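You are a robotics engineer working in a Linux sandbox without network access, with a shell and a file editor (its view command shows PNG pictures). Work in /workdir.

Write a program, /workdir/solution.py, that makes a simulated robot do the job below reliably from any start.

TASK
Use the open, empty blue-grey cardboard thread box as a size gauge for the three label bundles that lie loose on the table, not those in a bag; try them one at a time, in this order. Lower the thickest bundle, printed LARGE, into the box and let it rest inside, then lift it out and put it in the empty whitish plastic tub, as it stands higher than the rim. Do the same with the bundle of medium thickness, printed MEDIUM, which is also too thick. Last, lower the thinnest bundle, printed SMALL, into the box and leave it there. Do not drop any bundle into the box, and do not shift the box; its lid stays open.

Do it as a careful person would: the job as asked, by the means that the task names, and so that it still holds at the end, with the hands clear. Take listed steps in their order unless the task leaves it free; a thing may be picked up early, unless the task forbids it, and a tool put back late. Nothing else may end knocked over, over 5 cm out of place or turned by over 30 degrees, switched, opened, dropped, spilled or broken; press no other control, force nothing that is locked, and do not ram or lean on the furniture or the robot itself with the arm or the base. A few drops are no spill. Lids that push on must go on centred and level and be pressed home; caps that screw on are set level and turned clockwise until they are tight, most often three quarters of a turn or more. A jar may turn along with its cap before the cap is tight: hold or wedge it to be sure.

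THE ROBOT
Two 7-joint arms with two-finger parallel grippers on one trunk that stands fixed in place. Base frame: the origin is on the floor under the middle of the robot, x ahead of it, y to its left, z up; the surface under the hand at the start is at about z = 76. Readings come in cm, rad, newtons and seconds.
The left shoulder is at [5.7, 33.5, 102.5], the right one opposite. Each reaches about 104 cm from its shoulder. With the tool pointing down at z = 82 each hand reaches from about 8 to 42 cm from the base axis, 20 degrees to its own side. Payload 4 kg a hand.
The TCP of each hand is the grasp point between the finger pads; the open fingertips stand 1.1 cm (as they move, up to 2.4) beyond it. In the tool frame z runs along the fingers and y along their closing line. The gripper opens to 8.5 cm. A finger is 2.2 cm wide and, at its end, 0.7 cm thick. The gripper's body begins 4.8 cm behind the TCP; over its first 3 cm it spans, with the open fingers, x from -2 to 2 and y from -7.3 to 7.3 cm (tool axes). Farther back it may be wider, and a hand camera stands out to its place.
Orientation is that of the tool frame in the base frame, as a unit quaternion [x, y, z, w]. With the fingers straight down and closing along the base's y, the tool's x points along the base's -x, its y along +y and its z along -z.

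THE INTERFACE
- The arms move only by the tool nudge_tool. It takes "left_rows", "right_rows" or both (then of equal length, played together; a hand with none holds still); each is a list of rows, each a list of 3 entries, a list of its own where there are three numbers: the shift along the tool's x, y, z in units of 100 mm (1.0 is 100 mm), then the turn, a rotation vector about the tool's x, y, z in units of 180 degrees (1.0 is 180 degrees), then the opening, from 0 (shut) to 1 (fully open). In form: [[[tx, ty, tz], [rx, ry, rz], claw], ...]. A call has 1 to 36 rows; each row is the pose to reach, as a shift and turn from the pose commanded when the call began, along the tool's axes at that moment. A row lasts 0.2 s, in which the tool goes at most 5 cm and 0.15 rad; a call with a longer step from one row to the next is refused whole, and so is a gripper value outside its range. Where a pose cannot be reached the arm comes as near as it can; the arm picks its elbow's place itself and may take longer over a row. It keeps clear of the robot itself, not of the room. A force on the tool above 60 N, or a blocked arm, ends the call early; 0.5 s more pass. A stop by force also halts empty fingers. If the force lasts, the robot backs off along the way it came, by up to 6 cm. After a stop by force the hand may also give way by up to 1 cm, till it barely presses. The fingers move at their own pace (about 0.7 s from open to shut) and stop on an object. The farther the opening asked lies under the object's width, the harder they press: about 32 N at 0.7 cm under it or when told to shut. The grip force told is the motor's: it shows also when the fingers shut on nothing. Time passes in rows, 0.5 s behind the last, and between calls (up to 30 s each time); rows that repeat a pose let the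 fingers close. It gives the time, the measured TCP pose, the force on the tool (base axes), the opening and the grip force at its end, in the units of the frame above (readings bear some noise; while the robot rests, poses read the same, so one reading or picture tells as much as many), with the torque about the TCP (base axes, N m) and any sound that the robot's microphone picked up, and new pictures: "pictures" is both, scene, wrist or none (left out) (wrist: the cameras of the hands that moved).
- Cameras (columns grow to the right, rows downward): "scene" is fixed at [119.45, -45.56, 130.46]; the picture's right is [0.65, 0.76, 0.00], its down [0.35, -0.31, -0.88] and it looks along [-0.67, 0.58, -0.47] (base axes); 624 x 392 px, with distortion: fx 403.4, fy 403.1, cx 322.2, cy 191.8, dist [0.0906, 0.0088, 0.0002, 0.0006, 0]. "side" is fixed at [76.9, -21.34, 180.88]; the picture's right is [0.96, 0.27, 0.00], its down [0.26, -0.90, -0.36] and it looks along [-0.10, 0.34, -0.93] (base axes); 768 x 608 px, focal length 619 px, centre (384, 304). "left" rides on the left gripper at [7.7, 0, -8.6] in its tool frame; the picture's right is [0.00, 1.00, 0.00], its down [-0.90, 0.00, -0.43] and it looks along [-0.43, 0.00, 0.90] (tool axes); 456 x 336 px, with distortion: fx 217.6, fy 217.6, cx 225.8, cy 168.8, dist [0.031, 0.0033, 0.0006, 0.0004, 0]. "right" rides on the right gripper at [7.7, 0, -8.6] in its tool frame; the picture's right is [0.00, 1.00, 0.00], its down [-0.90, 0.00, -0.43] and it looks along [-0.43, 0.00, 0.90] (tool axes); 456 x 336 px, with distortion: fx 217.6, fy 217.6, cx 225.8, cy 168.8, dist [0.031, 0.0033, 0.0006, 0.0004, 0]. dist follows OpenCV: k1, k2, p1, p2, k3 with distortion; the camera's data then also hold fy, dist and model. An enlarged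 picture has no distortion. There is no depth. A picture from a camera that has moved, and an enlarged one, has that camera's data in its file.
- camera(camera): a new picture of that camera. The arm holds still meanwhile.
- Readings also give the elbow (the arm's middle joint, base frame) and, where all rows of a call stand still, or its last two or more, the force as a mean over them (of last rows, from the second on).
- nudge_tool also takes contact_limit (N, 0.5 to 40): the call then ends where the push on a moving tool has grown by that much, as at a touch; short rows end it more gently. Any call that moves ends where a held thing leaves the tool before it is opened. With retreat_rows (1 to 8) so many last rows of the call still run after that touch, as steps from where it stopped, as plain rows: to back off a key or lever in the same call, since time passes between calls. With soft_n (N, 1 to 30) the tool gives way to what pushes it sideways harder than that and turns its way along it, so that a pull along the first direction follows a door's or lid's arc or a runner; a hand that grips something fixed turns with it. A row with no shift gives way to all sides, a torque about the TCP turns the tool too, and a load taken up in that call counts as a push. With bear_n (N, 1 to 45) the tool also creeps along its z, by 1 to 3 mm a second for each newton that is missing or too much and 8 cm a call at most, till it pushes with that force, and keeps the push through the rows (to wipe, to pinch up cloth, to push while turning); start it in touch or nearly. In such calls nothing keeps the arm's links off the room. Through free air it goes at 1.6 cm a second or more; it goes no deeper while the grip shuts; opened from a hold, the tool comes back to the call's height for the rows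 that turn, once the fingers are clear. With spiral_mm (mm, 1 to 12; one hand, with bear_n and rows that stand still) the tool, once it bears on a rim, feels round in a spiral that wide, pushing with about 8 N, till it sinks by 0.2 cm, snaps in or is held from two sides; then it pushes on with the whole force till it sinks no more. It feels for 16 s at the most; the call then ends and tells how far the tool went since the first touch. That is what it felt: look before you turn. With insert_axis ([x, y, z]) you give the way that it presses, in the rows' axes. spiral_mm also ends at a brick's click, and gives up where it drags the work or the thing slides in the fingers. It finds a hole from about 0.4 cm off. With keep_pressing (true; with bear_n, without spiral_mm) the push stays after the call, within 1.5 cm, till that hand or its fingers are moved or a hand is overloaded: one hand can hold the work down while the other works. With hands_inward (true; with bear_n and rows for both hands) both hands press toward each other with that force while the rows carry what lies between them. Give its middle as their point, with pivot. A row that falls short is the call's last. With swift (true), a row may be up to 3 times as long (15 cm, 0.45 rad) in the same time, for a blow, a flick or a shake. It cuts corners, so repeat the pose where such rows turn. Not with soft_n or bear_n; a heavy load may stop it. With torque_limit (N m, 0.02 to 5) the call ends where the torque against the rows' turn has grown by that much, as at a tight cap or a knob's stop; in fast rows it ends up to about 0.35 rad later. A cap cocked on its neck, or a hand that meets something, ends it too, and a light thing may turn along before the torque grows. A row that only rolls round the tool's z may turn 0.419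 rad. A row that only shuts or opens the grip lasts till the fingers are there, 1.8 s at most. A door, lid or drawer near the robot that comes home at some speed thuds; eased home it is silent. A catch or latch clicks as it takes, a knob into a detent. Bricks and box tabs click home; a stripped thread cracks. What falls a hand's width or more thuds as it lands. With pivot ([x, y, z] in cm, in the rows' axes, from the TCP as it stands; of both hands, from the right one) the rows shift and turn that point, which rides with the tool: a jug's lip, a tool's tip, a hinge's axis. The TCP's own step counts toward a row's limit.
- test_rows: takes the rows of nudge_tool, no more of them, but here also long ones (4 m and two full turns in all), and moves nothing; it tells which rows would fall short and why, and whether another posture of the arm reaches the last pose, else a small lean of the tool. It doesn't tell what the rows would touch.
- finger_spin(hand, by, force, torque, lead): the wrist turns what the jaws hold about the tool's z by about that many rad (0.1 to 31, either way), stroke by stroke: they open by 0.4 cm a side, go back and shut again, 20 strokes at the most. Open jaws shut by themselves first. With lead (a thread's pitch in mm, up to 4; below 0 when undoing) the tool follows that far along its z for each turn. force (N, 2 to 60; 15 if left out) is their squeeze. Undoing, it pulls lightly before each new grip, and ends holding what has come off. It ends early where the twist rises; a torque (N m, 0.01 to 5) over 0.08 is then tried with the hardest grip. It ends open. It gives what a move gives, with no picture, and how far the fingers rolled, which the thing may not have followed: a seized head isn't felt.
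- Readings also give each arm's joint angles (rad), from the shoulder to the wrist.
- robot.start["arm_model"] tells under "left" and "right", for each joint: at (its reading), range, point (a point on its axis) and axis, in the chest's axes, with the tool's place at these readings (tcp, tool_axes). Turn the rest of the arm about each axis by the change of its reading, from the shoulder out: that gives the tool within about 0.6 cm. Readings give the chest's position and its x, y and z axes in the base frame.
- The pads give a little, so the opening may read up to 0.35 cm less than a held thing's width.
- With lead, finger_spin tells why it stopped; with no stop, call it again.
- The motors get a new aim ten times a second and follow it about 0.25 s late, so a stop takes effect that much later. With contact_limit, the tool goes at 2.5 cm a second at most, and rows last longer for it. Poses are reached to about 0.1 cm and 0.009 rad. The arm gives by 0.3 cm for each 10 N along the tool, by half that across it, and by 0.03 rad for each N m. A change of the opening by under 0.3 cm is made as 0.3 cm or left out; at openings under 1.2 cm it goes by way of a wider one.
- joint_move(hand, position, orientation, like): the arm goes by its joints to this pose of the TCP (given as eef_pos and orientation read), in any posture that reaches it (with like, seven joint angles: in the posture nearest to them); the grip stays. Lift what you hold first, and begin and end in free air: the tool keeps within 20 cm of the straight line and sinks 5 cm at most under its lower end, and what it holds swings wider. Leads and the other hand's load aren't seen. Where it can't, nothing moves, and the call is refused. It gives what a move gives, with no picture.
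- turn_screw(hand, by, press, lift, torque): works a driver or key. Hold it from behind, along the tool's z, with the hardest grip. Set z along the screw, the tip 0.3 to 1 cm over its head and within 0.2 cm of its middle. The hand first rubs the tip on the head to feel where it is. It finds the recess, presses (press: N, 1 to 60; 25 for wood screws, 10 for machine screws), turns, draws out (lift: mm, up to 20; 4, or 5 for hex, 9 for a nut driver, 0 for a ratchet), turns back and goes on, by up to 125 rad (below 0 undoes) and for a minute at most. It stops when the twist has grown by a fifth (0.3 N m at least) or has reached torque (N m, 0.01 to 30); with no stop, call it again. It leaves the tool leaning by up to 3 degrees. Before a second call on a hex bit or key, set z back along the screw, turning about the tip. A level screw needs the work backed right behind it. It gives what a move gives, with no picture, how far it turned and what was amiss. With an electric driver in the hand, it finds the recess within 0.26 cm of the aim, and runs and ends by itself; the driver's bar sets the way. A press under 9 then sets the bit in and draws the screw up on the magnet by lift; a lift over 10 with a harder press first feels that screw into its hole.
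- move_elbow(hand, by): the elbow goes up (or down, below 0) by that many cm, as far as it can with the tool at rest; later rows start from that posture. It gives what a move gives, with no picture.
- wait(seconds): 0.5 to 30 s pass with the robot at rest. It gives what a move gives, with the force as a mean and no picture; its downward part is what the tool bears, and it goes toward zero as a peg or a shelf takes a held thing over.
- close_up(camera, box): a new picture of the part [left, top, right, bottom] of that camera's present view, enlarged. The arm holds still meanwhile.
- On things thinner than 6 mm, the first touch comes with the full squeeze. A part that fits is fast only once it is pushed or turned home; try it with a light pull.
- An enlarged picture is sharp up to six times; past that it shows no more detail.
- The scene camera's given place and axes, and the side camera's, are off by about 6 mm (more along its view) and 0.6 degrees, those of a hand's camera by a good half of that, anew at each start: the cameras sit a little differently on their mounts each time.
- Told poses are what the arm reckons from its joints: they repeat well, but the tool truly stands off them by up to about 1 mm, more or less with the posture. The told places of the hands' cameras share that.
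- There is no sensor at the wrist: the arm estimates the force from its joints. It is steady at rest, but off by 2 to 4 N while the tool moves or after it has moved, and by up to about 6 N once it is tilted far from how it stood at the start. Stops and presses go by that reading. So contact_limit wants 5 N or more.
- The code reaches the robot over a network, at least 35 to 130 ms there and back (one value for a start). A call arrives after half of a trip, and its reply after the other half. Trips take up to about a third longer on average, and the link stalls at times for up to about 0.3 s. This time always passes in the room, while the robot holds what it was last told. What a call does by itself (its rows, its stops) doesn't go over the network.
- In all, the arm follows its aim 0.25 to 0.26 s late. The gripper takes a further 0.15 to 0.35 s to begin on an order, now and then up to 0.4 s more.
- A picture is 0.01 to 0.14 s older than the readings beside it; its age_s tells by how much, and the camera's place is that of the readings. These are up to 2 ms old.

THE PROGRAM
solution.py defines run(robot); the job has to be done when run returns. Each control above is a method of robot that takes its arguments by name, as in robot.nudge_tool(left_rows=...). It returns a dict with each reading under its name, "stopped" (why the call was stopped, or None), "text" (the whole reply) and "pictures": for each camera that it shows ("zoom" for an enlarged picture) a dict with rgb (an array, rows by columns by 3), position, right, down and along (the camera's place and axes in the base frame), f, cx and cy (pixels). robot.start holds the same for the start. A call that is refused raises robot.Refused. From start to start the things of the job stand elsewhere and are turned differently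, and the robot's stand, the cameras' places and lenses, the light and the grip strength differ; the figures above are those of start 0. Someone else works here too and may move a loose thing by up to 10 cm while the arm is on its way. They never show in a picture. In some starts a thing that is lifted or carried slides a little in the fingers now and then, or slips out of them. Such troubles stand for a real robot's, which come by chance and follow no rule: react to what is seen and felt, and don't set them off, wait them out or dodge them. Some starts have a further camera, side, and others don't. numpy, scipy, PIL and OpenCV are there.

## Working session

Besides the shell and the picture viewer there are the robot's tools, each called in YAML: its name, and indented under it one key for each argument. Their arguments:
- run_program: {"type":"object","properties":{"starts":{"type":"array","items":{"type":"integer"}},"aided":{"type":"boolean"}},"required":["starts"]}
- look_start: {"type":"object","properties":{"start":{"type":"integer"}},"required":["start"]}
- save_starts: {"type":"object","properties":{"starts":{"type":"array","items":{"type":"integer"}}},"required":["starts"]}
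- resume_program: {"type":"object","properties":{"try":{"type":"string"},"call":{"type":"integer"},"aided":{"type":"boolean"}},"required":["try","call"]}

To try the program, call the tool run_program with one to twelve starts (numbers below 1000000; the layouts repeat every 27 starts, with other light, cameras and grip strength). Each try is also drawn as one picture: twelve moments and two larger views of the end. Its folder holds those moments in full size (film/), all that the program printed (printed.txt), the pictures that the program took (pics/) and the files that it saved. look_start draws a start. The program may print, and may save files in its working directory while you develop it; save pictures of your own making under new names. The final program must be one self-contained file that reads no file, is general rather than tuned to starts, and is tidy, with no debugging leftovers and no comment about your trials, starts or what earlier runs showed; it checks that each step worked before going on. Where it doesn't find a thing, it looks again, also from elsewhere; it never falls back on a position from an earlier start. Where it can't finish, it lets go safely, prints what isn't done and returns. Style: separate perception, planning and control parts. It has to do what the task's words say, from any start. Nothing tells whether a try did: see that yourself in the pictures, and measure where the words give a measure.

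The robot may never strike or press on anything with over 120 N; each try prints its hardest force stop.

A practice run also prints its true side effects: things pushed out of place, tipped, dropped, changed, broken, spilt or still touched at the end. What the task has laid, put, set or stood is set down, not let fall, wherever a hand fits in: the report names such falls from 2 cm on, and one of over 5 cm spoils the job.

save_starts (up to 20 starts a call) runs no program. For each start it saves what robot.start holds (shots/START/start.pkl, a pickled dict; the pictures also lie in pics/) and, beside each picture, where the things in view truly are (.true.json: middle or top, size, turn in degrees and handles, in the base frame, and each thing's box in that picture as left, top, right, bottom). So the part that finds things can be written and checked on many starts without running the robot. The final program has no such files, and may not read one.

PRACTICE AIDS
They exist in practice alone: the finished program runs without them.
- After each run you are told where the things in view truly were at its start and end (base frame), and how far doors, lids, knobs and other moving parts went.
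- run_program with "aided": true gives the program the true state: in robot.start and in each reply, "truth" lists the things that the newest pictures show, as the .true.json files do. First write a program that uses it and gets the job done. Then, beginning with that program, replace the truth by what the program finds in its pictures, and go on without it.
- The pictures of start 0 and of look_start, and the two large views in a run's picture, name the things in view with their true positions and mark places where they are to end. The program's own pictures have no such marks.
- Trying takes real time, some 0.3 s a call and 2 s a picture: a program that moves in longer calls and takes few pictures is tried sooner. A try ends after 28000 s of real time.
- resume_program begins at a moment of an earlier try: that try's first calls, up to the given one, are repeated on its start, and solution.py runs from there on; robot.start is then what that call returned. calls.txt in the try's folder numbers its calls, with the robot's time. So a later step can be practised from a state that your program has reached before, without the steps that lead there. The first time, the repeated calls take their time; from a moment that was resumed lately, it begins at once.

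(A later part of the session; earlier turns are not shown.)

```bash
cd /workdir && sed -n 1050,1520p solution.py; cat runs/016_start40/printed.txt
```

```text
    @property
    def tool(self):
        rotation = Rotation.from_quat(self.readings[f"{self.hand}_orientation"])
        return pose(self.readings[f"{self.hand}_eef_pos"], rotation.as_matrix())

    @property
    def gap(self):
        return float(np.clip(self.readings[f"{self.hand}_finger_gap"], 0, FULL_GAP))

    @property
    def carried(self):
        return Bundle(self.load.name, self.tool @ self.load.frame)

    @property
    def points(self):
        """Points on the hand and on its load, in the tool frame."""
        points = hand_points(round(self.gap, 1))[::4]
        return np.vstack([points, self.load.corners]) if self.load else points

    def is_at(self, goal, within=0.35):
        apart = np.linalg.inv(self.tool) @ goal
        return np.linalg.norm(apart[:3, 3]) < within and np.linalg.norm(turn_vector(apart[:3, :3])) < within / 18

    def expect_at(self, goal, within=1.5):
        if not self.is_at(goal, within):
            raise Setback(f"the {self.hand} arm falls short")

    @property
    def is_wound_up(self):
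        """Whether the wrist has flipped over, or a rolling joint is near its end."""
        joints = np.array(self.readings[f"{self.hand}_joint angles"])
        return joints[5] < 0 or np.abs(joints[::2]).max() > 2.95

    def unwind(self):
        """Go by the joints to a high pose, in the posture that the plans count on: elbow up, wrist bent down."""
        spot = np.array([55, self.reach.side * 28, TABLE_Z + 34])
        outward = self.reach.outward(spot)
        orientation = Rotation.from_matrix(tool_axes(outward, rad(15) * direction(outward))).as_quat()
        self.readings = self.robot.joint_move(hand=self.hand, position=spot.tolist(), orientation=orientation.tolist(),
                                              like=[-self.reach.side * outward, 0.3, 0, 1.4, 0, 1.2, 0])

    def play(self, poses, **options):
        """Go through poses, one in a row; tells whether the arm was stopped on the way."""
        tool = self.tool
        rows = [[(to_local(tool, step[:3, 3]) / 10).tolist(),
                 (turn_vector(tool[:3, :3].T @ step[:3, :3]) / np.pi).tolist(),
                 self.opening / FULL_GAP] for step in poses]
        self.readings = self.robot.nudge_tool(**{f"{self.hand}_rows": rows}, **options)
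        if self.load and self.gap < self.opening + 0.35 * self.SQUEEZE:
            self.lost, self.load = self.carried, None
            raise Setback(f"{self.lost.name} has slipped out of the fingers")
        return bool(self.readings["stopped"])

    def move(self, goal):
        """Go straight to a pose through free air, easing in and out."""
        stride, swing = (3.0, 0.11) if self.load else (4.4, 0.135)
        way = self.reach.between(self.tool, goal, np.linspace(0, 1, 11))
        pace = max(max(np.linalg.norm(b[:3, 3] - a[:3, 3]) / stride,
                       np.linalg.norm(turn_vector(a[:3, :3].T @ b[:3, :3])) / swing) for a, b in zip(way, way[1:]))
        count = int(np.ceil(15 * pace)) + 1
        if count > self.MAX_ROWS:
            self.move(way[5])
            self.expect_at(way[5], 4)
            self.move(goal)
        elif pace > 0.003:
            shares = np.linspace(0, 1, count + 1)[1:]
            if self.play(self.reach.between(self.tool, goal, shares ** 2 * (3 - 2 * shares))):
                raise Setback(f"the {self.hand} arm was stopped: {self.readings['stopped']}")

    def feel(self, goal, creep=0.0):
        """Go straight to a nearby pose, the last `creep` cm very slowly; tells whether a touch ended it."""
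        length = np.linalg.norm(goal[:3, 3] - self.tool[:3, 3])
        slow = np.arange(0, min(creep, length), 0.1)
        to_go = np.concatenate([slow, np.arange(0.1 * len(slow), length + 0.01, 0.4)])[::-1]
        way = self.reach.between(self.tool, goal, 1 - to_go / max(length, 0.01))
        for first in range(0, len(way), self.MAX_ROWS):
            if self.play(way[first:first + self.MAX_ROWS], contact_limit=self.TOUCH):
                return True
            self.expect_at(way[:first + self.MAX_ROWS][-1])
        return False

    def set_opening(self, opening):
        self.load, self.lost, self.opening = None, None, min(opening, FULL_GAP)
        self.play([self.tool])

    def grip(self, name, grasp):
        """Shut the fingers on a bundle, and check by their gap that they have it."""
        self.set_opening(grasp.width - self.SQUEEZE)
        if abs(self.gap - grasp.width) > 0.45:
            raise Setback(f"the fingers stopped at {self.gap:.1f} cm, not on {name}")
        self.load = Bundle(name, grasp.hold)

    def look(self):
        """A view from the hand's camera, once the arm has come to rest."""
        self.readings = self.robot.wait(seconds=0.5)
        hiders = [np.array([(x, y, z) for x in span for y, z in polygon]) for span, polygon in hand_parts(self.gap)[:7]]
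        if self.load:
            hiders.append(to_base(self.load.frame, block_corners(self.load.half + 0.5)))
        picture = self.robot.camera(camera=self.hand)["pictures"][self.hand]
        return View(picture, self.mount, [to_base(self.tool, corners) for corners in hiders])


# ======================================================================================
# The job
# ======================================================================================

# Looks over the table: x, y toward the arm's own side, distance, roll and lean (in degrees)
SURVEY = [(54, 0, 40, -85, 0), (42, 10, 45, 0, 25), (66, 18, 45, 0, 25), (86, 14, 42, 0, 25), (54, 10, 40, 75, 0)]
SURVEY_SHIFTS = [(0, 0), (-6, -9), (6, 10)]
CLOSE = 27.0            # the camera's distance for a close look
HOVER = 5.0             # height over a pick or a place at which the hand waits and looks
REST = 2.0              # s that a bundle rests in the box
ATTEMPTS = 16


class Job:
    def __init__(self, robot):
        self.robot = robot
        self.arms = {hand: Arm(robot, hand) for hand in SIDES}
        self.reaches = {hand: arm.reach for hand, arm in self.arms.items()}
        self.at_work = self.arms["left"]    # the arm that moves; the other waits out of its way
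        self.upset = False                  # whether that arm has yet to recover from a setback
        self.scene = None
        self.last_look = None, None, []     # the hand, the bundle's name and the views of the last close look
        self.print_area = 0.0               # how much print the tub showed when last looked into
        self.detours = 0                    # how often the present step has laid its bundle on the table
        self.to_do = [(name, place) for name in Bundle.THICKNESS for place in ("box", "tub")][:-1]

    # ---- Getting about ----

    def travel(self, arm, goal):
        """Go to a pose: over the things on the table, and feeling the way down among them."""
        over_start = over_goal = goal
        if self.scene:
            name = arm.load.name if arm.load else None
            over_start, over_goal = plan_route(self.scene, arm.reach, arm.tool, goal, arm.points, name)
        for waypoint in (over_start, over_goal):
            if not arm.is_at(waypoint):
                arm.move(waypoint)
        arm.expect_at(over_goal)
        if not arm.is_at(goal) and arm.feel(goal):
            raise Setback(f"the {arm.hand} hand touched something on its way down")

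    def park(self, arm):
        if not arm.is_at(arm.reach.parking, 2):
            self.at_work = arm
            self.travel(arm, arm.reach.parking)

    def park_both(self):
        for arm in self.arms.values():
            self.park(arm)
        return True

    def use(self, hand):
        """An arm, once the other is out of its way."""
        for arm in self.arms.values():
            if arm.hand != hand:
                self.park(arm)
        self.at_work = self.arms[hand]
        return self.at_work

    def handiest(self, point):
        return min(self.reaches, key=lambda hand: abs(np.linalg.norm(point - self.reaches[hand].shoulder) - 62))

    # ---- Looking ----

    def look_at(self, arm, target, distance=CLOSE):
        """Views of a spot from three directions."""
        viewpoints = [plan_route(self.scene, arm.reach, tool, tool, arm.points, None)[0]
                      for tool in arm.reach.viewpoints_round(target, distance)]
        if np.linalg.norm(viewpoints[0] - arm.tool) > np.linalg.norm(viewpoints[-1] - arm.tool):
            viewpoints.reverse()
        views = []
        for viewpoint in viewpoints:
            self.travel(arm, viewpoint)
            views.append(arm.look())
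        return views

    def look_over_table(self, shift):
        """Views of the whole work area by both hands; they also show how each camera sits on its mount."""
        views = []
        for hand in SIDES:
            arm, own = self.use(hand), []
            side = arm.reach.side
            for x, y, distance, roll, lean in SURVEY:
                target = np.array([x + shift[0], side * (y + shift[1]), TABLE_Z])
                self.travel(arm, arm.reach.viewpoint(target, distance, side * rad(roll), rad(lean)))
                own.append(arm.look())
            arm.mount = calibrate_mount(own)
            views += own
        return views

    def survey(self):
        """Find all things of the job, looking again from other places for any that is missing."""
        box, tub, bundles = None, None, {}
        for shift in SURVEY_SHIFTS:
            views = self.look_over_table(shift)
            box = box or find_box(views, *WORK_AREA)
            tub = tub or find_tub(views, *WORK_AREA, must_be_empty=True)
            bundles.update(find_bundles(views, *WORK_AREA, TABLE_Z, bundles))
            found = {"box": box, "tub": tub, **bundles}
            missing = [name for name in ("box", "tub", *Bundle.THICKNESS) if not found.get(name)]
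            if not missing:
                self.scene = Scene(box, tub, bundles)
                self.scene.set_clutter(*clutter_heights(views))
                return True
        raise Unfinished("not found: " + ", ".join(missing))

    def locate_box(self, arm):
        centre = self.scene.box.centre
        for distance in (1.15 * CLOSE, 1.5 * CLOSE):
            views = self.look_at(arm, centre + 4 * self.scene.box.frame[:3, 0], distance)
            box = find_box(views, centre[:2] - 24, centre[:2] + 24)
            if box:
                self.scene.box = box
                return True
        raise Unfinished("the box isn't found again")

    def locate_tub(self, arm):
        centre = self.scene.tub.centre
        for distance in (CLOSE, 1.4 * CLOSE):
            tub = find_tub(self.look_at(arm, centre, distance), centre[:2] - 20, centre[:2] + 20, must_be_empty=False)
            if tub:
                self.scene.move_tub(tub)
                return
        raise Unfinished("the tub isn't found again")

    def tub_has_moved(self, arm, views, spot):
        """Whether the tub no longer stands where it was seen, if it might be in the way at a spot."""
        tub = self.scene.tub
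        if np.linalg.norm((tub.centre - spot)[:2]) > Tub.RADIUS + STRAY + 10:
            return False
        seen = fit_tub(views, tub)
        if not seen or np.linalg.norm(seen.centre - tub.centre) > 0.6:
            self.locate_tub(arm)
        return np.linalg.norm(self.scene.tub.centre - tub.centre) > 0.6

    def spot_bundle(self, name, views, low, high):
        """Look for a bundle in the box and on the table; tells whether it was found."""
        box, known = self.scene.box, self.scene.bundles
        found = find_bundles(views, low, high, TABLE_Z, known)
        if np.all((low < box.centre[:2]) & (box.centre[:2] < high)):
            boxed = find_bundles(views, box.centre[:2] - 9, box.centre[:2] + 9, box.floor, known)
            found.update({bundle.name: bundle for bundle in boxed.values() if box.holds(bundle)})
        found = {bundle.name: bundle for bundle in found.values() if not self.scene.tub.surrounds(bundle.centre)}
        for bundle in found.values():
            strayed = np.linalg.norm(bundle.centre - known[bundle.name].centre)
            if bundle.name == name or (bundle.lies_flat and strayed < STRAY + 2):
                known[bundle.name] = bundle
        return name in found

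    def locate_bundle(self, arm, name):
        """Find a bundle from close by; where it is gone, look for it from farther off. Tells if it was found."""
        self.last_look = None, None, []
        for shift in SURVEY_SHIFTS:
            centre = self.scene.bundles[name].centre
            views = self.look_at(self.use(arm.hand), centre)
            if self.spot_bundle(name, views, centre[:2] - 16, centre[:2] + 16):
                self.last_look = arm.hand, name, views
                return True
            if not self.spot_bundle(name, self.look_at(arm, centre, 1.5 * CLOSE), centre[:2] - 28, centre[:2] + 28):
                self.spot_bundle(name, self.look_over_table(shift), *WORK_AREA)
        return False

    # ---- Picking and placing ----

    def pick(self, arm, name, grasp):
        """Take a bundle where the last close look showed it, if it is still there."""
        bundle, views = self.scene.bundles[name], self.last_look[2]
        self.last_look = None, None, []
        tool = grasp.tool_for(bundle.frame)
        hover = arm.reach.raised(tool, tool[2, 3] + HOVER)
        arm.set_opening(grasp.width + approach_play(self.scene, bundle))
        self.travel(arm, hover)
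        view = arm.look()
        if max(agreement([view, earlier], bundle.centre, bundle.top) for earlier in views) < 0.5:
            raise Setback(f"{name} no longer lies where it was seen")
        if arm.feel(tool):
            if arm.tool[2, 3] > tool[2, 3] + 0.4:
                self.scene.bumps.append(tool)
                raise Setback(f"the fingers touched something over {name}")
            arm.move(shifted(arm.tool, 0.4 * UP))
        arm.grip(name, grasp)
        arm.move(hover)

    def let_go(self, arm, way_out):
        bundle = arm.carried
        self.scene.bundles[bundle.name] = bundle
        arm.set_opening(arm.gap + RELEASE_PLAY)
        arm.move(way_out)

    def set_down(self, arm, place, leeway=1.5):
        """Lower the load until it bears on what is under it, at most `leeway` too early, and let go."""
        hover, below = arm.tool, shifted(place, -1.5 * UP)
        touched = arm.feel(below, creep=2.1)
        if touched and arm.tool[2, 3] > place[2, 3] + 0.4:
            touched = arm.feel(below, creep=2.1)
        if not touched:
            raise Setback(f"nothing was felt under {arm.load.name}")
        if arm.tool[2, 3] > place[2, 3] + leeway:
            raise Setback(f"{arm.load.name} touched something too early")
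        self.let_go(arm, hover)

    def lay_on_table(self, arm, place, leeway=1.5):
        self.travel(arm, arm.reach.raised(place, place[2, 3] + HOVER))
        self.set_down(arm, place, leeway)

    def lay_in_box(self, arm, place):
        box = self.scene.box
        self.travel(arm, arm.reach.raised(place, place[2, 3] + HOVER))
        seen, share = fit_box([arm.look()], box)
        if share < 0.4 or np.linalg.norm(seen.centre - box.centre) > 1.2:
            self.locate_box(arm)
            place = self.scene.box.frame @ np.linalg.inv(box.frame) @ place
            self.travel(arm, arm.reach.raised(place, place[2, 3] + HOVER))
        self.set_down(arm, place)

    def sees_tub_in_place(self, arm):
        """Whether one look from where the hand is shows the tub about where it was; takes note of its place."""
        seen = fit_tub([arm.look()], self.scene.tub)
        if not seen or np.linalg.norm(seen.centre - self.scene.tub.centre) > 1.0:
            return False
        self.scene.move_tub(seen)
        return True

    def lower_into_tub(self, arm, place):
        """Go in along the fingers as far as the hand fits or the load bears, and let go; tells if it got there."""
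        planned, fingers = self.scene.tub.centre, place[:3, 2]
        depth = planned[2] - to_base(place, arm.points)[:, 2].min()
        entry, mouth = (shifted(place, (depth + rise) / fingers[2] * fingers) for rise in (2.5, -1.5))
        self.travel(arm, entry)
        if not self.sees_tub_in_place(arm):
            return False
        entry, mouth, place = (shifted(tool, self.scene.tub.centre - planned) for tool in (entry, mouth, place))
        arm.move(entry)
        if not arm.feel(mouth) and self.sees_tub_in_place(arm):
            touched = arm.feel(place, creep=3.0)
            if not touched or arm.carried.centre[2] < self.scene.seat_in_tub(arm.load.name)[2] + 5.5:
                self.let_go(arm, entry)
                return True
        arm.move(entry)
        return False

    def lay_in_tub(self, arm, grasp):
        name = arm.load.name
        for _ in range(3):
            cost, place = release_in_tub(self.scene, poses_in_tub(arm.reach, tuple(self.scene.tub.centre)), grasp, name)
            if cost == np.inf:
                break
            if self.lower_into_tub(arm, place):
                return
            self.locate_tub(arm)
        raise Setback(f"{name} doesn't go into the tub as it is held")

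    def recover(self, arm):
        """After a setback: rise, straighten the arm out, and lay whatever is still held on bare table."""
        if arm.lost:
            self.scene.bundles[arm.lost.name] = self.scene.fallen(arm.lost)
        if not arm.load:
            arm.set_opening(max(arm.opening, arm.gap) + RELEASE_PLAY)
        if self.scene and self.scene.tub.surrounds(arm.tool[:3, 3] - 2.5 * UP):
            arm.move(shifted(arm.tool, -12 * arm.tool[:3, 2]))
        else:
            arm.move(arm.reach.raised(arm.tool, min(arm.tool[2, 3] + HOVER, TABLE_Z + 20)))
        if arm.is_wound_up:
            arm.move(arm.reach.raised(arm.tool, TABLE_Z + 28))
            arm.unwind()
        if arm.load:
            self.lay_on_table(arm, plan_to_free_spot(self.scene, self.reaches, arm.hand, arm.load), leeway=HOVER)

    # ---- The steps of the job ----

    def advance(self, name, goal):
        """Look at a bundle or carry it, toward the box or the tub; tells whether it has been seen to be there."""
        if goal == "tub" and self.has_landed_in_tub(name):
            return True
        bundle = self.scene.bundles[name]
        plan_to_goal = {"box": plan_to_box, "tub": plan_to_tub}[goal]
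        carry, final = plan_step(self.scene, self.reaches, bundle, plan_to_goal, 1.2 + 2 * self.detours)
        arm = self.use(carry.hand if carry else self.handiest(bundle.centre))
        if self.last_look[:2] != (arm.hand, name):
            if not self.locate_bundle(arm, name):
                raise Unfinished(f"{name} isn't found again")
            seen = self.scene.bundles[name]
            if self.tub_has_moved(arm, self.last_look[2], seen.centre) or seen.offset_from(bundle) > 0.6 or not carry:
                return False
            self.scene.bundles[name] = seen.framed_like(bundle)
        if not carry:
            raise Unfinished(f"there is no way to take {name} to the {goal}")
        self.pick(arm, name, carry.grasp)
        if not final:
            self.detours += 1
            self.lay_on_table(arm, carry.place)
        elif goal == "tub":
            self.lay_in_tub(arm, carry.grasp)
        else:
            self.lay_in_box(arm, carry.place)
            return self.gauge(arm, name)
        return False

    def gauge(self, arm, name):
        """Let a bundle rest in the box and measure it against the rim; tells whether it lies flat inside."""
        self.robot.wait(seconds=REST)
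        if not self.locate_bundle(arm, name):
            raise Unfinished(f"{name} isn't seen in the box")
        bundle, box = self.scene.bundles[name], self.scene.box
        if not (box.holds(bundle) and bundle.lies_flat):
            return False
        excess = bundle.top - box.centre[2]
        print(f"{name} rests in the box, its top {abs(excess):.1f} cm {'above' if excess > 0 else 'below'} the rim")
        return True

    def has_landed_in_tub(self, name):
        """Whether a bundle that left the hand at the tub is in it: new print shows there, or it is nowhere else."""
        scene, arm = self.scene, self.at_work
        at_tub = np.linalg.norm((scene.bundles[name].centre - scene.tub.centre)[:2]) < Tub.RADIUS + 2
        if not at_tub or self.last_look[1] == name:
            return False
        views = self.look_at(arm, scene.tub.centre, 22)
        if self.tub_has_moved(arm, views, scene.tub.centre):
            views = self.look_at(arm, scene.tub.centre, 22)
        area, mark = print_in_tub(views, scene.tub)
        changed = area > self.print_area + 0.4 or (area > 0.4 and mark[2] > scene.seat_in_tub(name)[2] + 1.2)
        if not changed and self.locate_bundle(arm, name):
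            return False
        self.print_area = area
        on_floor = np.append(mark[:2], scene.tub.floor)
        scene.bundles[name] = Bundle(name, flat_frames(name, on_floor, [0])[0])
        print(f"{name} lies in the tub")
        return True

    def persist(self, step):
        """Repeat a step until it tells that it has worked, recovering from each setback on the way."""
        for _ in range(ATTEMPTS):
            try:
                if self.upset:
                    self.recover(self.at_work)
                    self.upset = False
                if step():
                    return
            except (Setback, self.robot.Refused) as setback:
                print(setback)
                self.upset = True
        raise Unfinished(f"a step didn't work in {ATTEMPTS} attempts")

    def carry_out(self):
        self.persist(self.survey)
        self.persist(lambda: self.locate_box(self.use(self.handiest(self.scene.box.centre))))
        while self.to_do:
            self.detours = 0
            self.persist(lambda: self.advance(*self.to_do[0]))
            self.to_do.pop(0)

    def clear_hands(self):
        """Lay down whatever is still held, and take both hands away."""
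        self.upset = self.upset or self.at_work.load is not None
        self.persist(self.park_both)


def run(robot):
    job = Job(robot)
    for part in (job.carry_out, job.clear_hands):
        try:
            part()
        except Unfinished as trouble:
            print("Stopped:", trouble)
    if job.to_do:
        print("Not done:", "; ".join(f"{name} into the {goal}" for name, goal in job.to_do))
    else:
        print("Done: LARGE and MEDIUM are in the tub, SMALL is in the box")
LARGE rests in the box, its top 1.1 cm above the rim
LARGE lies in the tub
MEDIUM rests in the box, its top 0.4 cm above the rim
MEDIUM lies in the tub
SMALL rests in the box, its top 0.4 cm below the rim
Done: LARGE and MEDIUM are in the tub, SMALL is in the box
```

run_program:
  starts: [50,51,52,53,54,55,56,57,58]

```text
start 50: the program ran to its end; ended at 474 s after 278 calls; force stops 0; side effects: none; picture: runs/017_start50/film.png
truly, at the start (base frame, cm): bundle of 200 LARGE labels middle [75.6, -6.9, 77.6], turned -32.0 degrees; top thread box middle [81.6, -19.8, 82.4], turned -89.0 degrees; spare tub middle [88.9, 12.7, 81.9], turned -67.0 degrees; bundle of 150 MEDIUM labels middle [40.8, 5.2, 77.2], turned 99.0 degrees; bundle of 100 SMALL labels middle [52.5, -2.7, 76.8], turned 38.0 degrees; ribbon end of the tied rolls middle [37.5, -31.1, 83.7], its own corners [[42.2, -27.5, 82.7], [32.2, -29.4, 80.8], [31.7, -28.9, 84.2], [42.2, -27.5, 86.2]], 53% lying open; tied label rolls middle [36.7, -26.3, 81.6], turned -90.0 degrees; care label middle [49.9, -26.4, 78.5], its own corners [[47.2, -28.0, 77.5], [49.8, -29.7, 78.8], [52.7, -24.9, 79.4], [49.9, -23.2, 78.0]], 100% lying open; care label middle [52.5, -27.7, 79.5], its own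 corners [[55.3, -25.9, 79.4], [52.1, -24.4, 79.4], [49.7, -29.4, 79.6], [52.9, -30.9, 79.7]], 100% lying open; size label middle [49.8, -23.8, 78.3], its own corners [[51.2, -20.7, 78.3], [47.8, -21.4, 77.2], [48.5, -26.8, 78.6], [51.8, -26.1, 79.4]], 100% lying open; size label middle [49.4, -22.3, 78.1], its own corners [[46.5, -21.1, 77.1], [47.0, -24.5, 77.6], [52.3, -23.5, 79.0], [51.8, -20.1, 78.6]], 100% lying open; size label middle [52.7, -24.8, 78.7], its own corners [[55.7, -26.1, 78.9], [55.1, -22.6, 78.4], [49.7, -23.7, 78.1], [50.3, -27.0, 78.8]], 100% lying open; care label middle [49.3, -29.1, 78.1], its own corners [[46.8, -27.2, 77.1], [46.6, -30.7, 77.0], [51.8, -31.0, 79.1], [52.1, -27.5, 79.2]], 100% lying open; care label middle [49.9, -20.5, 77.9], its own corners [[49.2, -17.3, 77.5], [46.9, -19.8, 76.8], [50.6, -23.7, 78.4], [52.9, -21.2, 79.0]], 100% lying open; care label middle [50.6, -19.6, 78.1], its own corners [[47.7, -21.1, 77.5], [50.5, -22.9, 78.4], [53.5, -18.2, 78.6], [50.7, -16.3, 77.8]], 100% lying open; size label middle [48.3, -21.6, 76.9], its own corners [[45.6, -23.3, 76.0], [48.6, -24.9, 76.8], [51.0, -19.9, 77.8], [48.0, -18.3, 76.8]], 100% lying open
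truly, at the end (base frame, cm): bundle of 200 LARGE labels middle [91.7, 12.1, 78.0], turned -100.0 degrees; top thread box middle [81.7, -19.7, 82.4], turned -89.0 degrees; spare tub middle [88.9, 12.7, 81.9], turned -67.0 degrees; bundle of 150 MEDIUM labels middle [92.0, 11.9, 80.8], turned 77.0 degrees; bundle of 100 SMALL labels middle [81.7, -19.7, 82.4], turned 107.0 degrees; ribbon end of the tied rolls middle [37.5, -31.1, 83.7], its own corners [[42.2, -27.5, 82.7], [32.2, -29.4, 80.8], [31.7, -28.9, 84.2], [42.2, -27.5, 86.2]], 53% lying open; fourth label of the ribbon middle [48.1, -50.7, 80.9], its own corners [[45.9, -48.7, 80.1], [45.5, -52.2, 80.1], [50.3, -52.8, 80.3], [50.7, -49.3, 80.3]], 99% lying open; concrete weight middle [48.2, 36.1, 78.6], turned -90.0 degrees; tied label rolls middle [36.7, -26.3, 81.6], turned -90.0 degrees; label roll middle [48.1, -50.7, 78.7], turned -97.0 degrees; label tub middle [57.3, -44.2, 81.9], turned -90.0 degrees; care label middle [50.9, -32.8, 78.6], its own corners [[54.0, -32.1, 79.7], [51.5, -29.7, 79.5], [47.9, -33.5, 77.4], [50.4, -35.9, 77.7]], 100% lying open; brand label middle [48.3, -36.4, 77.1], its own corners [[45.2, -35.6, 76.3], [46.4, -38.9, 76.1], [51.4, -37.2, 77.9], [50.2, -33.9, 78.2]], 100% lying open; brand label middle [46.8, -35.4, 76.8], its own corners [[48.6, -38.2, 76.9], [50.0, -35.1, 77.8], [45.1, -32.6, 76.7], [43.6, -35.7, 76.1]], 100% lying open; brand label middle [46.6, -35.7, 76.7], its own corners [[49.5, -37.0, 77.2], [48.9, -33.7, 77.8], [43.6, -34.3, 76.1], [44.1, -37.8, 76.0]], 100% lying open; third label of the ribbon middle [50.2, -51.0, 77.8], its own corners [[50.8, -49.3, 80.3], [50.3, -52.8, 80.3], [48.2, -52.5, 76.0], [48.7, -49.1, 76.0]], 54% lying open
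truly, parts that move: top thread box lid turns from 0 (shut) to 150 (open) degrees: 150 at the start, 150 to 150 on the way, 150 at the end; middle thread box lid turns from 0 (shut) to 150 (open) degrees: -0 at the start, -0 to -0 on the way, -0 at the end; bottom thread box lid turns from 0 (shut) to 150 (open) degrees: -0 at the start, -0 to -0 on the way, -0 at the end
LARGE rests in the box, its top 1.1 cm above the rim
LARGE lies in the tub
MEDIUM rests in the box, its top 0.3 cm above the rim
MEDIUM lies in the tub
SMALL rests in the box, its top 0.5 cm below the rim
Done: LARGE and MEDIUM are in the tub, SMALL is in the box

start 51: the program ran to its end; ended at 500 s after 297 calls; force stops 0; side effects: none; picture: runs/017_start51/film.png
truly, at the start (base frame, cm): bundle of 200 LARGE labels middle [81.0, -5.8, 77.6], turned -146.0 degrees; top thread box middle [81.6, -19.8, 82.4], turned -89.0 degrees; spare tub middle [76.9, 9.3, 81.9], turned -143.0 degrees; bundle of 150 MEDIUM labels middle [48.0, 21.3, 77.2], turned -74.0 degrees; bundle of 100 SMALL labels middle [50.6, -0.8, 76.8], turned 152.0 degrees; ribbon end of the tied rolls middle [37.5, -31.1, 83.7], its own corners [[42.2, -27.5, 82.7], [32.2, -29.4, 80.8], [31.7, -28.9, 84.2], [42.2, -27.5, 86.2]], 53% lying open; tied label rolls middle [36.7, -26.3, 81.6], turned -90.0 degrees; concrete weight middle [48.2, 36.1, 78.6], turned -90.0 degrees; care label middle [52.5, -27.7, 79.5], its own corners [[55.3, -25.9, 79.4], [52.1, -24.4, 79.4], [49.7, -29.4, 79.6], [52.9, -30.9, 79.7]], 100% lying open; care label middle [49.9, -26.4, 78.5], its own corners [[47.2, -28.0, 77.5], [49.8, -29.7, 78.8], [52.7, -24.9, 79.4], [49.9, -23.2, 78.0]], 100% lying open; size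 label middle [49.8, -23.8, 78.3], its own corners [[51.2, -20.7, 78.3], [47.8, -21.4, 77.2], [48.5, -26.8, 78.6], [51.8, -26.1, 79.4]], 100% lying open; size label middle [49.4, -22.3, 78.1], its own corners [[46.5, -21.1, 77.1], [47.0, -24.5, 77.6], [52.3, -23.5, 79.0], [51.8, -20.1, 78.6]], 100% lying open; size label middle [52.7, -24.8, 78.7], its own corners [[55.7, -26.1, 78.9], [55.1, -22.6, 78.4], [49.7, -23.7, 78.1], [50.3, -27.0, 78.8]], 100% lying open; care label middle [49.9, -20.5, 77.9], its own corners [[49.2, -17.3, 77.5], [46.9, -19.8, 76.8], [50.6, -23.7, 78.4], [52.9, -21.2, 79.0]], 100% lying open; care label middle [50.6, -19.6, 78.1], its own corners [[47.7, -21.1, 77.5], [50.5, -22.9, 78.4], [53.5, -18.2, 78.6], [50.7, -16.3, 77.8]], 100% lying open; care label middle [52.5, -24.8, 78.6], its own corners [[51.4, -27.9, 78.9], [54.8, -27.1, 79.1], [53.7, -21.7, 78.2], [50.3, -22.5, 78.0]], 100% lying open
truly, at the end (base frame, cm): bundle of 200 LARGE labels middle [77.3, 9.2, 78.0], turned 70.0 degrees; top thread box middle [81.7, -19.7, 82.4], turned -89.0 degrees; spare tub middle [76.9, 9.3, 81.9], turned -143.0 degrees; bundle of 150 MEDIUM labels middle [79.2, 11.1, 80.6], turned -46.0 degrees; bundle of 100 SMALL labels middle [81.6, -19.6, 82.4], turned 106.0 degrees; ribbon end of the tied rolls middle [37.5, -31.1, 83.7], its own corners [[42.2, -27.5, 82.7], [32.2, -29.4, 80.8], [31.7, -28.9, 84.2], [42.2, -27.5, 86.2]], 53% lying open; fourth label of the ribbon middle [48.1, -50.7, 80.9], its own corners [[45.9, -48.7, 80.1], [45.5, -52.2, 80.1], [50.3, -52.8, 80.3], [50.7, -49.3, 80.3]], 99% lying open; concrete weight middle [48.2, 36.1, 78.6], turned -90.0 degrees; tied label rolls middle [36.7, -26.3, 81.6], turned -90.0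 degrees; label roll middle [48.1, -50.7, 78.7], turned -97.0 degrees; label tub middle [57.3, -44.2, 81.9], turned -90.0 degrees; care label middle [50.9, -32.8, 78.6], its own corners [[54.0, -32.1, 79.7], [51.5, -29.7, 79.5], [47.9, -33.5, 77.4], [50.4, -35.9, 77.7]], 100% lying open; brand label middle [48.3, -36.4, 77.1], its own corners [[45.2, -35.6, 76.3], [46.4, -38.9, 76.1], [51.4, -37.2, 77.9], [50.2, -33.9, 78.2]], 100% lying open; brand label middle [46.8, -35.4, 76.8], its own corners [[48.6, -38.2, 76.9], [50.0, -35.1, 77.8], [45.1, -32.6, 76.7], [43.6, -35.7, 76.1]], 100% lying open; brand label middle [46.6, -35.7, 76.7], its own corners [[49.5, -37.0, 77.2], [48.9, -33.7, 77.8], [43.6, -34.3, 76.1], [44.1, -37.8, 76.0]], 100% lying open; third label of the ribbon middle [50.2, -51.0, 77.8], its own corners [[50.8, -49.3, 80.3], [50.3, -52.8, 80.3], [48.2, -52.5, 76.0], [48.7, -49.1, 76.0]], 54% lying open
truly, parts that move: top thread box lid turns from 0 (shut) to 150 (open) degrees: 150 at the start, 150 to 150 on the way, 150 at the end; middle thread box lid turns from 0 (shut) to 150 (open) degrees: -0 at the start, -0 to -0 on the way, -0 at the end; bottom thread box lid turns from 0 (shut) to 150 (open) degrees: -0 at the start, -0 to -0 on the way, -0 at the end
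LARGE rests in the box, its top 1.1 cm above the rim
LARGE lies in the tub
MEDIUM rests in the box, its top 0.3 cm above the rim
MEDIUM lies in the tub
SMALL rests in the box, its top 0.5 cm below the rim
Done: LARGE and MEDIUM are in the tub, SMALL is in the box

start 52: the program ran to its end; ended at 522 s after 322 calls; force stops 0; side effects: none; picture: runs/017_start52/film.png
truly, at the start (base frame, cm): bundle of 200 LARGE labels middle [49.4, -1.2, 77.6], turned 114.0 degrees; top thread box middle [81.6, -19.8, 82.4], turned -89.0 degrees; spare tub middle [77.4, 13.9, 81.9], turned -113.0 degrees; bundle of 150 MEDIUM labels middle [39.8, 0.0, 77.2], turned -21.0 degrees; bundle of 100 SMALL labels middle [52.7, 10.6, 76.8], turned -38.0 degrees; ribbon end of the tied rolls middle [37.5, -31.1, 83.7], its own corners [[42.2, -27.5, 82.7], [32.2, -29.4, 80.8], [31.7, -28.9, 84.2], [42.2, -27.5, 86.2]], 53% lying open; tied label rolls middle [36.7, -26.3, 81.6], turned -90.0 degrees; size label middle [49.4, -22.3, 78.1], its own corners [[46.5, -21.1, 77.1], [47.0, -24.5, 77.6], [52.3, -23.5, 79.0], [51.8, -20.1, 78.6]], 100% lying open; care label middle [50.6, -19.6, 78.1], its own corners [[47.7, -21.1, 77.5], [50.5, -22.9, 78.4], [53.5, -18.2, 78.6], [50.7, -16.3, 77.8]], 100% lying open; size label middle [49.8, -23.8, 78.3], its own corners [[51.2, -20.7, 78.3], [47.8, -21.4, 77.2], [48.5, -26.8, 78.6], [51.8, -26.1, 79.4]], 100% lying open; care label middle [49.9, -20.5, 77.9], its own corners [[49.2, -17.3, 77.5], [46.9, -19.8, 76.8], [50.6, -23.7, 78.4], [52.9, -21.2, 79.0]], 100% lying open; care label middle [49.9, -26.4, 78.5], its own corners [[47.2, -28.0, 77.5], [49.8, -29.7, 78.8], [52.7, -24.9, 79.4], [49.9, -23.2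, 78.0]], 100% lying open; size label middle [51.8, -18.9, 78.2], its own corners [[48.9, -17.5, 77.3], [49.3, -21.0, 77.8], [54.7, -20.3, 79.0], [54.3, -16.8, 78.7]], 100% lying open; care label middle [52.5, -27.7, 79.5], its own corners [[55.3, -25.9, 79.4], [52.1, -24.4, 79.4], [49.7, -29.4, 79.6], [52.9, -30.9, 79.7]], 100% lying open; size label middle [52.7, -24.8, 78.7], its own corners [[55.7, -26.1, 78.9], [55.1, -22.6, 78.4], [49.7, -23.7, 78.1], [50.3, -27.0, 78.8]], 100% lying open; care label middle [49.6, -18.7, 77.4], its own corners [[52.6, -17.6, 78.1], [50.1, -15.4, 77.3], [46.5, -19.8, 76.7], [49.1, -22.0, 77.5]], 100% lying open
truly, at the end (base frame, cm): bundle of 200 LARGE labels middle [77.9, 13.7, 78.0], turned 75.0 degrees; top thread box middle [81.7, -19.7, 82.4], turned -88.0 degrees; spare tub middle [77.4, 13.9, 81.9], turned -113.0 degrees; bundle of 150 MEDIUM labels middle [78.0, 13.8, 80.8], turned -105.0 degrees; bundle of 100 SMALL labels middle [81.5, -19.7, 82.4], turned -74.0 degrees; ribbon end of the tied rolls middle [37.5, -31.1, 83.7], its own corners [[42.2, -27.5, 82.7], [32.2, -29.4, 80.8], [31.7, -28.9, 84.2], [42.2, -27.5, 86.2]], 53% lying open; fourth label of the ribbon middle [48.1, -50.7, 80.9], its own corners [[45.9, -48.7, 80.1], [45.5, -52.2, 80.1], [50.3, -52.8, 80.3], [50.7, -49.3, 80.3]], 99% lying open; concrete weight middle [48.2, 36.1, 78.6], turned -90.0 degrees; label roll middle [48.1, -50.7, 78.7], turned -97.0 degrees; tied label rolls middle [36.7, -26.3, 81.6], turned -90.0 degrees; label tub middle [57.3, -44.2, 81.9], turned -90.0 degrees; care label middle [50.9, -32.8, 78.6], its own corners [[54.0, -32.1, 79.7], [51.5, -29.7, 79.5], [47.9, -33.5, 77.4], [50.4, -35.9, 77.7]], 100% lying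 open; brand label middle [48.3, -36.4, 77.1], its own corners [[45.2, -35.6, 76.3], [46.4, -38.9, 76.1], [51.4, -37.2, 77.9], [50.2, -33.9, 78.2]], 100% lying open; brand label middle [46.8, -35.4, 76.8], its own corners [[48.6, -38.2, 76.9], [50.0, -35.1, 77.8], [45.1, -32.6, 76.7], [43.6, -35.7, 76.1]], 100% lying open; brand label middle [46.6, -35.7, 76.7], its own corners [[49.5, -37.0, 77.2], [48.9, -33.7, 77.8], [43.6, -34.3, 76.1], [44.1, -37.8, 76.0]], 100% lying open; third label of the ribbon middle [50.2, -51.0, 77.8], its own corners [[50.8, -49.3, 80.3], [50.3, -52.8, 80.3], [48.2, -52.5, 76.0], [48.7, -49.1, 76.0]], 54% lying open
truly, parts that move: top thread box lid turns from 0 (shut) to 150 (open) degrees: 150 at the start, 150 to 150 on the way, 150 at the end; middle thread box lid turns from 0 (shut) to 150 (open) degrees: -0 at the start, -0 to -0 on the way, -0 at the end; bottom thread box lid turns from 0 (shut) to 150 (open) degrees: -0 at the start, -0 to -0 on the way, -0 at the end
LARGE rests in the box, its top 1.2 cm above the rim
LARGE lies in the tub
MEDIUM rests in the box, its top 0.4 cm above the rim
MEDIUM lies in the tub
SMALL rests in the box, its top 0.4 cm below the rim
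Done: LARGE and MEDIUM are in the tub, SMALL is in the box

start 53: the program ran to its end; ended at 463 s after 256 calls; force stops 0; side effects: none; picture: runs/017_start53/film.png
truly, at the start (base frame, cm): bundle of 200 LARGE labels middle [58.0, 16.6, 77.6], turned 59.0 degrees; top thread box middle [76.6, -14.8, 82.4], turned -89.0 degrees; spare tub middle [83.8, 28.7, 81.9], turned -177.0 degrees; bundle of 150 MEDIUM labels middle [49.4, 18.1, 77.2], turned -128.0 degrees; bundle of 100 SMALL labels middle [33.4, 13.4, 76.8], turned 62.0 degrees; ribbon end of the tied rolls middle [32.5, -26.1, 83.7], its own corners [[37.2, -22.5, 82.7], [27.2, -24.4, 80.8], [26.7, -23.9, 84.2], [37.2, -22.5, 86.2]], 53% lying open; tied label rolls middle [31.7, -21.3, 81.6], turned -90.0 degrees; care label middle [47.5, -22.7, 79.5], its own corners [[50.3, -20.9, 79.4], [47.1, -19.4, 79.4], [44.7, -24.4, 79.6], [47.9, -25.9, 79.7]], 100% lying open; size label middle [47.7, -19.8, 78.7], its own corners [[50.7, -21.1, 78.9], [50.1, -17.6, 78.4], [44.7, -18.7, 78.1], [45.3, -22.0, 78.8]], 100% lying open; size label middle [44.8, -18.8, 78.3], its own corners [[46.2, -15.7, 78.3], [42.8, -16.4, 77.2], [43.5, -21.8, 78.6], [46.8, -21.1, 79.4]], 100% lying open; size label middle [44.4, -17.3, 78.1], its own corners [[41.5, -16.0, 77.1], [42.0, -19.5, 77.6], [47.3, -18.5, 79.0], [46.8, -15.1, 78.6]], 100% lying open; care label middle [45.6, -14.6, 78.1], its own corners [[42.7, -16.1, 77.5], [45.5, -17.9, 78.4], [48.5, -13.2, 78.6], [45.7, -11.3, 77.8]], 100% lying open; care label middle [44.9, -21.4, 78.5], its own corners [[42.2, -23.0, 77.5], [44.8, -24.7, 78.8], [47.7, -19.9, 79.4], [44.9, -18.2, 78.0]], 100% lying open; size label middle [46.8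, -13.9, 78.2], its own corners [[43.9, -12.5, 77.3], [44.3, -16.0, 77.8], [49.7, -15.3, 79.0], [49.3, -11.8, 78.7]], 100% lying open; care label middle [44.9, -15.5, 77.9], its own corners [[44.2, -12.3, 77.5], [41.9, -14.8, 76.8], [45.6, -18.7, 78.4], [47.9, -16.2, 79.0]], 100% lying open; brand label middle [50.6, -18.9, 78.8], its own corners [[47.9, -17.0, 78.4], [47.7, -20.4, 79.2], [53.3, -20.8, 79.0], [53.5, -17.4, 78.4]], 100% lying open
truly, at the end (base frame, cm): bundle of 200 LARGE labels middle [85.0, 28.7, 78.0], turned 86.0 degrees; top thread box middle [76.8, -14.7, 82.4], turned -89.0 degrees; spare tub middle [83.8, 28.7, 81.9], turned -177.0 degrees; bundle of 150 MEDIUM labels middle [85.6, 28.5, 80.8], turned -93.0 degrees; bundle of 100 SMALL labels middle [76.9, -14.8, 82.4], turned -89.0 degrees; fourth label of the ribbon middle [43.1, -45.7, 80.9], its own corners [[41.0, -43.7, 80.1], [40.5, -47.2, 80.1], [45.3, -47.8, 80.3], [45.7, -44.3, 80.3]], 99% lying open; label tub middle [52.3, -39.2, 81.9], turned -90.0 degrees; label roll middle [43.1, -45.7, 78.7], turned -97.0 degrees; concrete weight middle [43.2, 41.1, 78.6], turned -90.0 degrees; ribbon end of the tied rolls middle [32.5, -26.1, 83.7], its own corners [[37.2, -22.5, 82.7], [27.2, -24.4, 80.8], [26.7, -23.9, 84.2], [37.2, -22.5, 86.2]], 53% lying open; third label of the ribbon middle [45.2, -46.0, 77.8], its own corners [[45.8, -44.3, 80.3], [45.4, -47.8, 80.3], [43.2, -47.5, 76.0], [43.7, -44.1, 76.0]], 54% lying open; second label of the ribbon middle [40.6, -45.4, 76.0], its own corners [[43.6, -44.1, 76.0], [43.2, -47.5, 76.0], [37.6, -46.8, 76.0], [38.0, -43.4, 76.0]], 100% lying open; size label middle [49.7, -40.1, 76.5], its own corners [[50.2, -36.9, 76.6], [47.0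, -38.2, 76.5], [49.2, -43.4, 76.5], [52.4, -42.0, 76.5]], 100% lying open; care label middle [45.9, -27.8, 78.6], its own corners [[49.0, -27.1, 79.7], [46.5, -24.7, 79.5], [42.9, -28.5, 77.4], [45.4, -30.9, 77.7]], 100% lying open; brand label middle [43.3, -31.4, 77.1], its own corners [[40.2, -30.6, 76.3], [41.4, -33.9, 76.1], [46.4, -32.1, 77.9], [45.2, -28.9, 78.2]], 100% lying open; size label middle [48.1, -30.2, 78.0], its own corners [[45.0, -31.2, 77.6], [47.8, -33.0, 76.4], [51.2, -29.1, 78.3], [48.5, -27.4, 79.9]], 100% lying open
truly, parts that move: top thread box lid turns from 0 (shut) to 150 (open) degrees: 150 at the start, 150 to 150 on the way, 150 at the end; middle thread box lid turns from 0 (shut) to 150 (open) degrees: -0 at the start, -0 to -0 on the way, -0 at the end; bottom thread box lid turns from 0 (shut) to 150 (open) degrees: -0 at the start, -0 to -0 on the way, -0 at the end
the left arm was stopped: stopped in row 16 (left hand): the arm was blocked; the commanded pose is now the measured one
LARGE rests in the box, its top 1.1 cm above the rim
LARGE lies in the tub
MEDIUM rests in the box, its top 0.3 cm above the rim
MEDIUM lies in the tub
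SMALL rests in the box, its top 0.5 cm below the rim
Done: LARGE and MEDIUM are in the tub, SMALL is in the box

start 54: the program ran to its end; ended at 558 s after 315 calls; force stops 0; side effects: none; picture: runs/017_start54/film.png
truly, at the start (base frame, cm): bundle of 200 LARGE labels middle [71.9, 5.9, 77.6], turned -98.0 degrees; top thread box middle [81.6, -14.8, 82.4], turned -89.0 degrees; spare tub middle [81.1, 24.9, 81.9], turned 3.0 degrees; bundle of 150 MEDIUM labels middle [36.2, 3.1, 77.2], turned -80.0 degrees; bundle of 100 SMALL labels middle [43.3, 24.1, 76.8], turned -144.0 degrees; ribbon end of the tied rolls middle [37.5, -26.1, 83.7], its own corners [[42.2, -22.5, 82.7], [32.2, -24.4, 80.8], [31.7, -23.9, 84.2], [42.2, -22.5, 86.2]], 53% lying open; tied label rolls middle [36.7, -21.3, 81.6], turned -90.0 degrees; size label middle [49.4, -17.3, 78.1], its own corners [[46.5, -16.1, 77.1], [47.0, -19.5, 77.6], [52.3, -18.5, 79.0], [51.8, -15.1, 78.6]], 100% lying open; care label middle [50.6, -14.6, 78.1], its own corners [[47.7, -16.1, 77.5], [50.5, -17.9, 78.4], [53.5, -13.2, 78.6], [50.7, -11.3, 77.8]], 100% lying open; care label middle [49.9, -15.5, 77.9], its own corners [[49.2, -12.3, 77.5], [46.9, -14.8, 76.8], [50.6, -18.7, 78.4], [52.9, -16.2, 79.0]], 100% lying open; care label middle [49.6, -13.7, 77.4], its own corners [[52.6, -12.6, 78.1], [50.1, -10.4, 77.3], [46.5, -14.8, 76.7], [49.1, -17.0, 77.5]], 100% lying open; size label middle [49.8, -18.8, 78.3], its own corners [[51.2, -15.7, 78.3], [47.8, -16.4, 77.2], [48.5, -21.8, 78.6], [51.8, -21.1, 79.4]], 100% lying open; size label middle [51.8, -13.9, 78.2], its own corners [[48.9, -12.5, 77.3], [49.3, -16.0, 77.8], [54.7, -15.3, 79.0], [54.3, -11.8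, 78.7]], 100% lying open; size label middle [48.3, -16.6, 76.9], its own corners [[45.6, -18.3, 76.0], [48.6, -19.9, 76.8], [51.0, -14.9, 77.8], [48.0, -13.3, 76.8]], 100% lying open; care label middle [52.2, -13.4, 78.0], its own corners [[55.2, -12.2, 78.5], [52.5, -10.1, 77.8], [49.1, -14.5, 77.6], [51.8, -16.7, 78.3]], 100% lying open; care label middle [49.9, -21.4, 78.5], its own corners [[47.2, -23.0, 77.5], [49.8, -24.7, 78.8], [52.7, -19.9, 79.4], [49.9, -18.2, 78.0]], 100% lying open
truly, at the end (base frame, cm): bundle of 200 LARGE labels middle [82.0, 24.8, 78.0], turned -97.0 degrees; top thread box middle [81.8, -14.7, 82.4], turned -88.0 degrees; spare tub middle [81.1, 24.9, 81.9], turned 3.0 degrees; bundle of 150 MEDIUM labels middle [82.8, 24.7, 80.8], turned -97.0 degrees; bundle of 100 SMALL labels middle [81.8, -14.7, 82.4], turned 92.0 degrees; fourth label of the ribbon middle [48.1, -45.7, 80.9], its own corners [[46.0, -43.7, 80.1], [45.5, -47.2, 80.1], [50.3, -47.8, 80.3], [50.7, -44.3, 80.3]], 99% lying open; ribbon end of the tied rolls middle [37.5, -26.1, 83.7], its own corners [[42.2, -22.5, 82.7], [32.2, -24.4, 80.8], [31.7, -23.9, 84.2], [42.2, -22.5, 86.2]], 53% lying open; label roll middle [48.1, -45.7, 78.7], turned -97.0 degrees; concrete weight middle [48.2, 41.1, 78.6], turned -90.0 degrees; label tub middle [57.3, -39.2, 81.9], turned -90.0 degrees; third label of the ribbon middle [50.2, -46.0, 77.8], its own corners [[50.8, -44.3, 80.3], [50.4, -47.8, 80.3], [48.2, -47.5, 76.0], [48.7, -44.1, 76.0]], 54% lying open; end label of the ribbon middle [40.0, -44.7, 76.0], its own corners [[43.0, -43.4, 76.0], [42.6, -46.8, 76.0], [37.0, -46.1, 76.0], [37.4, -42.7, 76.0]], 100% lying open; second label of the ribbon middle [45.6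, -45.4, 76.0], its own corners [[48.6, -44.1, 76.0], [48.2, -47.5, 76.0], [42.6, -46.8, 76.0], [43.0, -43.4, 76.0]], 100% lying open; single cut label middle [37.5, -40.0, 76.0], its own corners [[36.4, -36.9, 76.0], [34.2, -39.6, 76.0], [38.6, -43.1, 76.1], [40.8, -40.3, 76.0]], 100% lying open; brand label middle [48.3, -31.4, 77.1], its own corners [[45.2, -30.6, 76.3], [46.4, -33.9, 76.1], [51.4, -32.2, 77.9], [50.2, -28.9, 78.2]], 100% lying open; care label middle [50.9, -27.8, 78.6], its own corners [[54.0, -27.1, 79.7], [51.5, -24.7, 79.5], [47.9, -28.5, 77.4], [50.4, -30.9, 77.7]], 100% lying open
truly, parts that move: top thread box lid turns from 0 (shut) to 150 (open) degrees: 150 at the start, 150 to 150 on the way, 150 at the end; middle thread box lid turns from 0 (shut) to 150 (open) degrees: -0 at the start, -0 to -0 on the way, -0 at the end; bottom thread box lid turns from 0 (shut) to 150 (open) degrees: -0 at the start, -0 to -0 on the way, -0 at the end
LARGE no longer lies where it was seen
LARGE rests in the box, its top 1.1 cm above the rim
LARGE lies in the tub
MEDIUM rests in the box, its top 0.3 cm above the rim
MEDIUM lies in the tub
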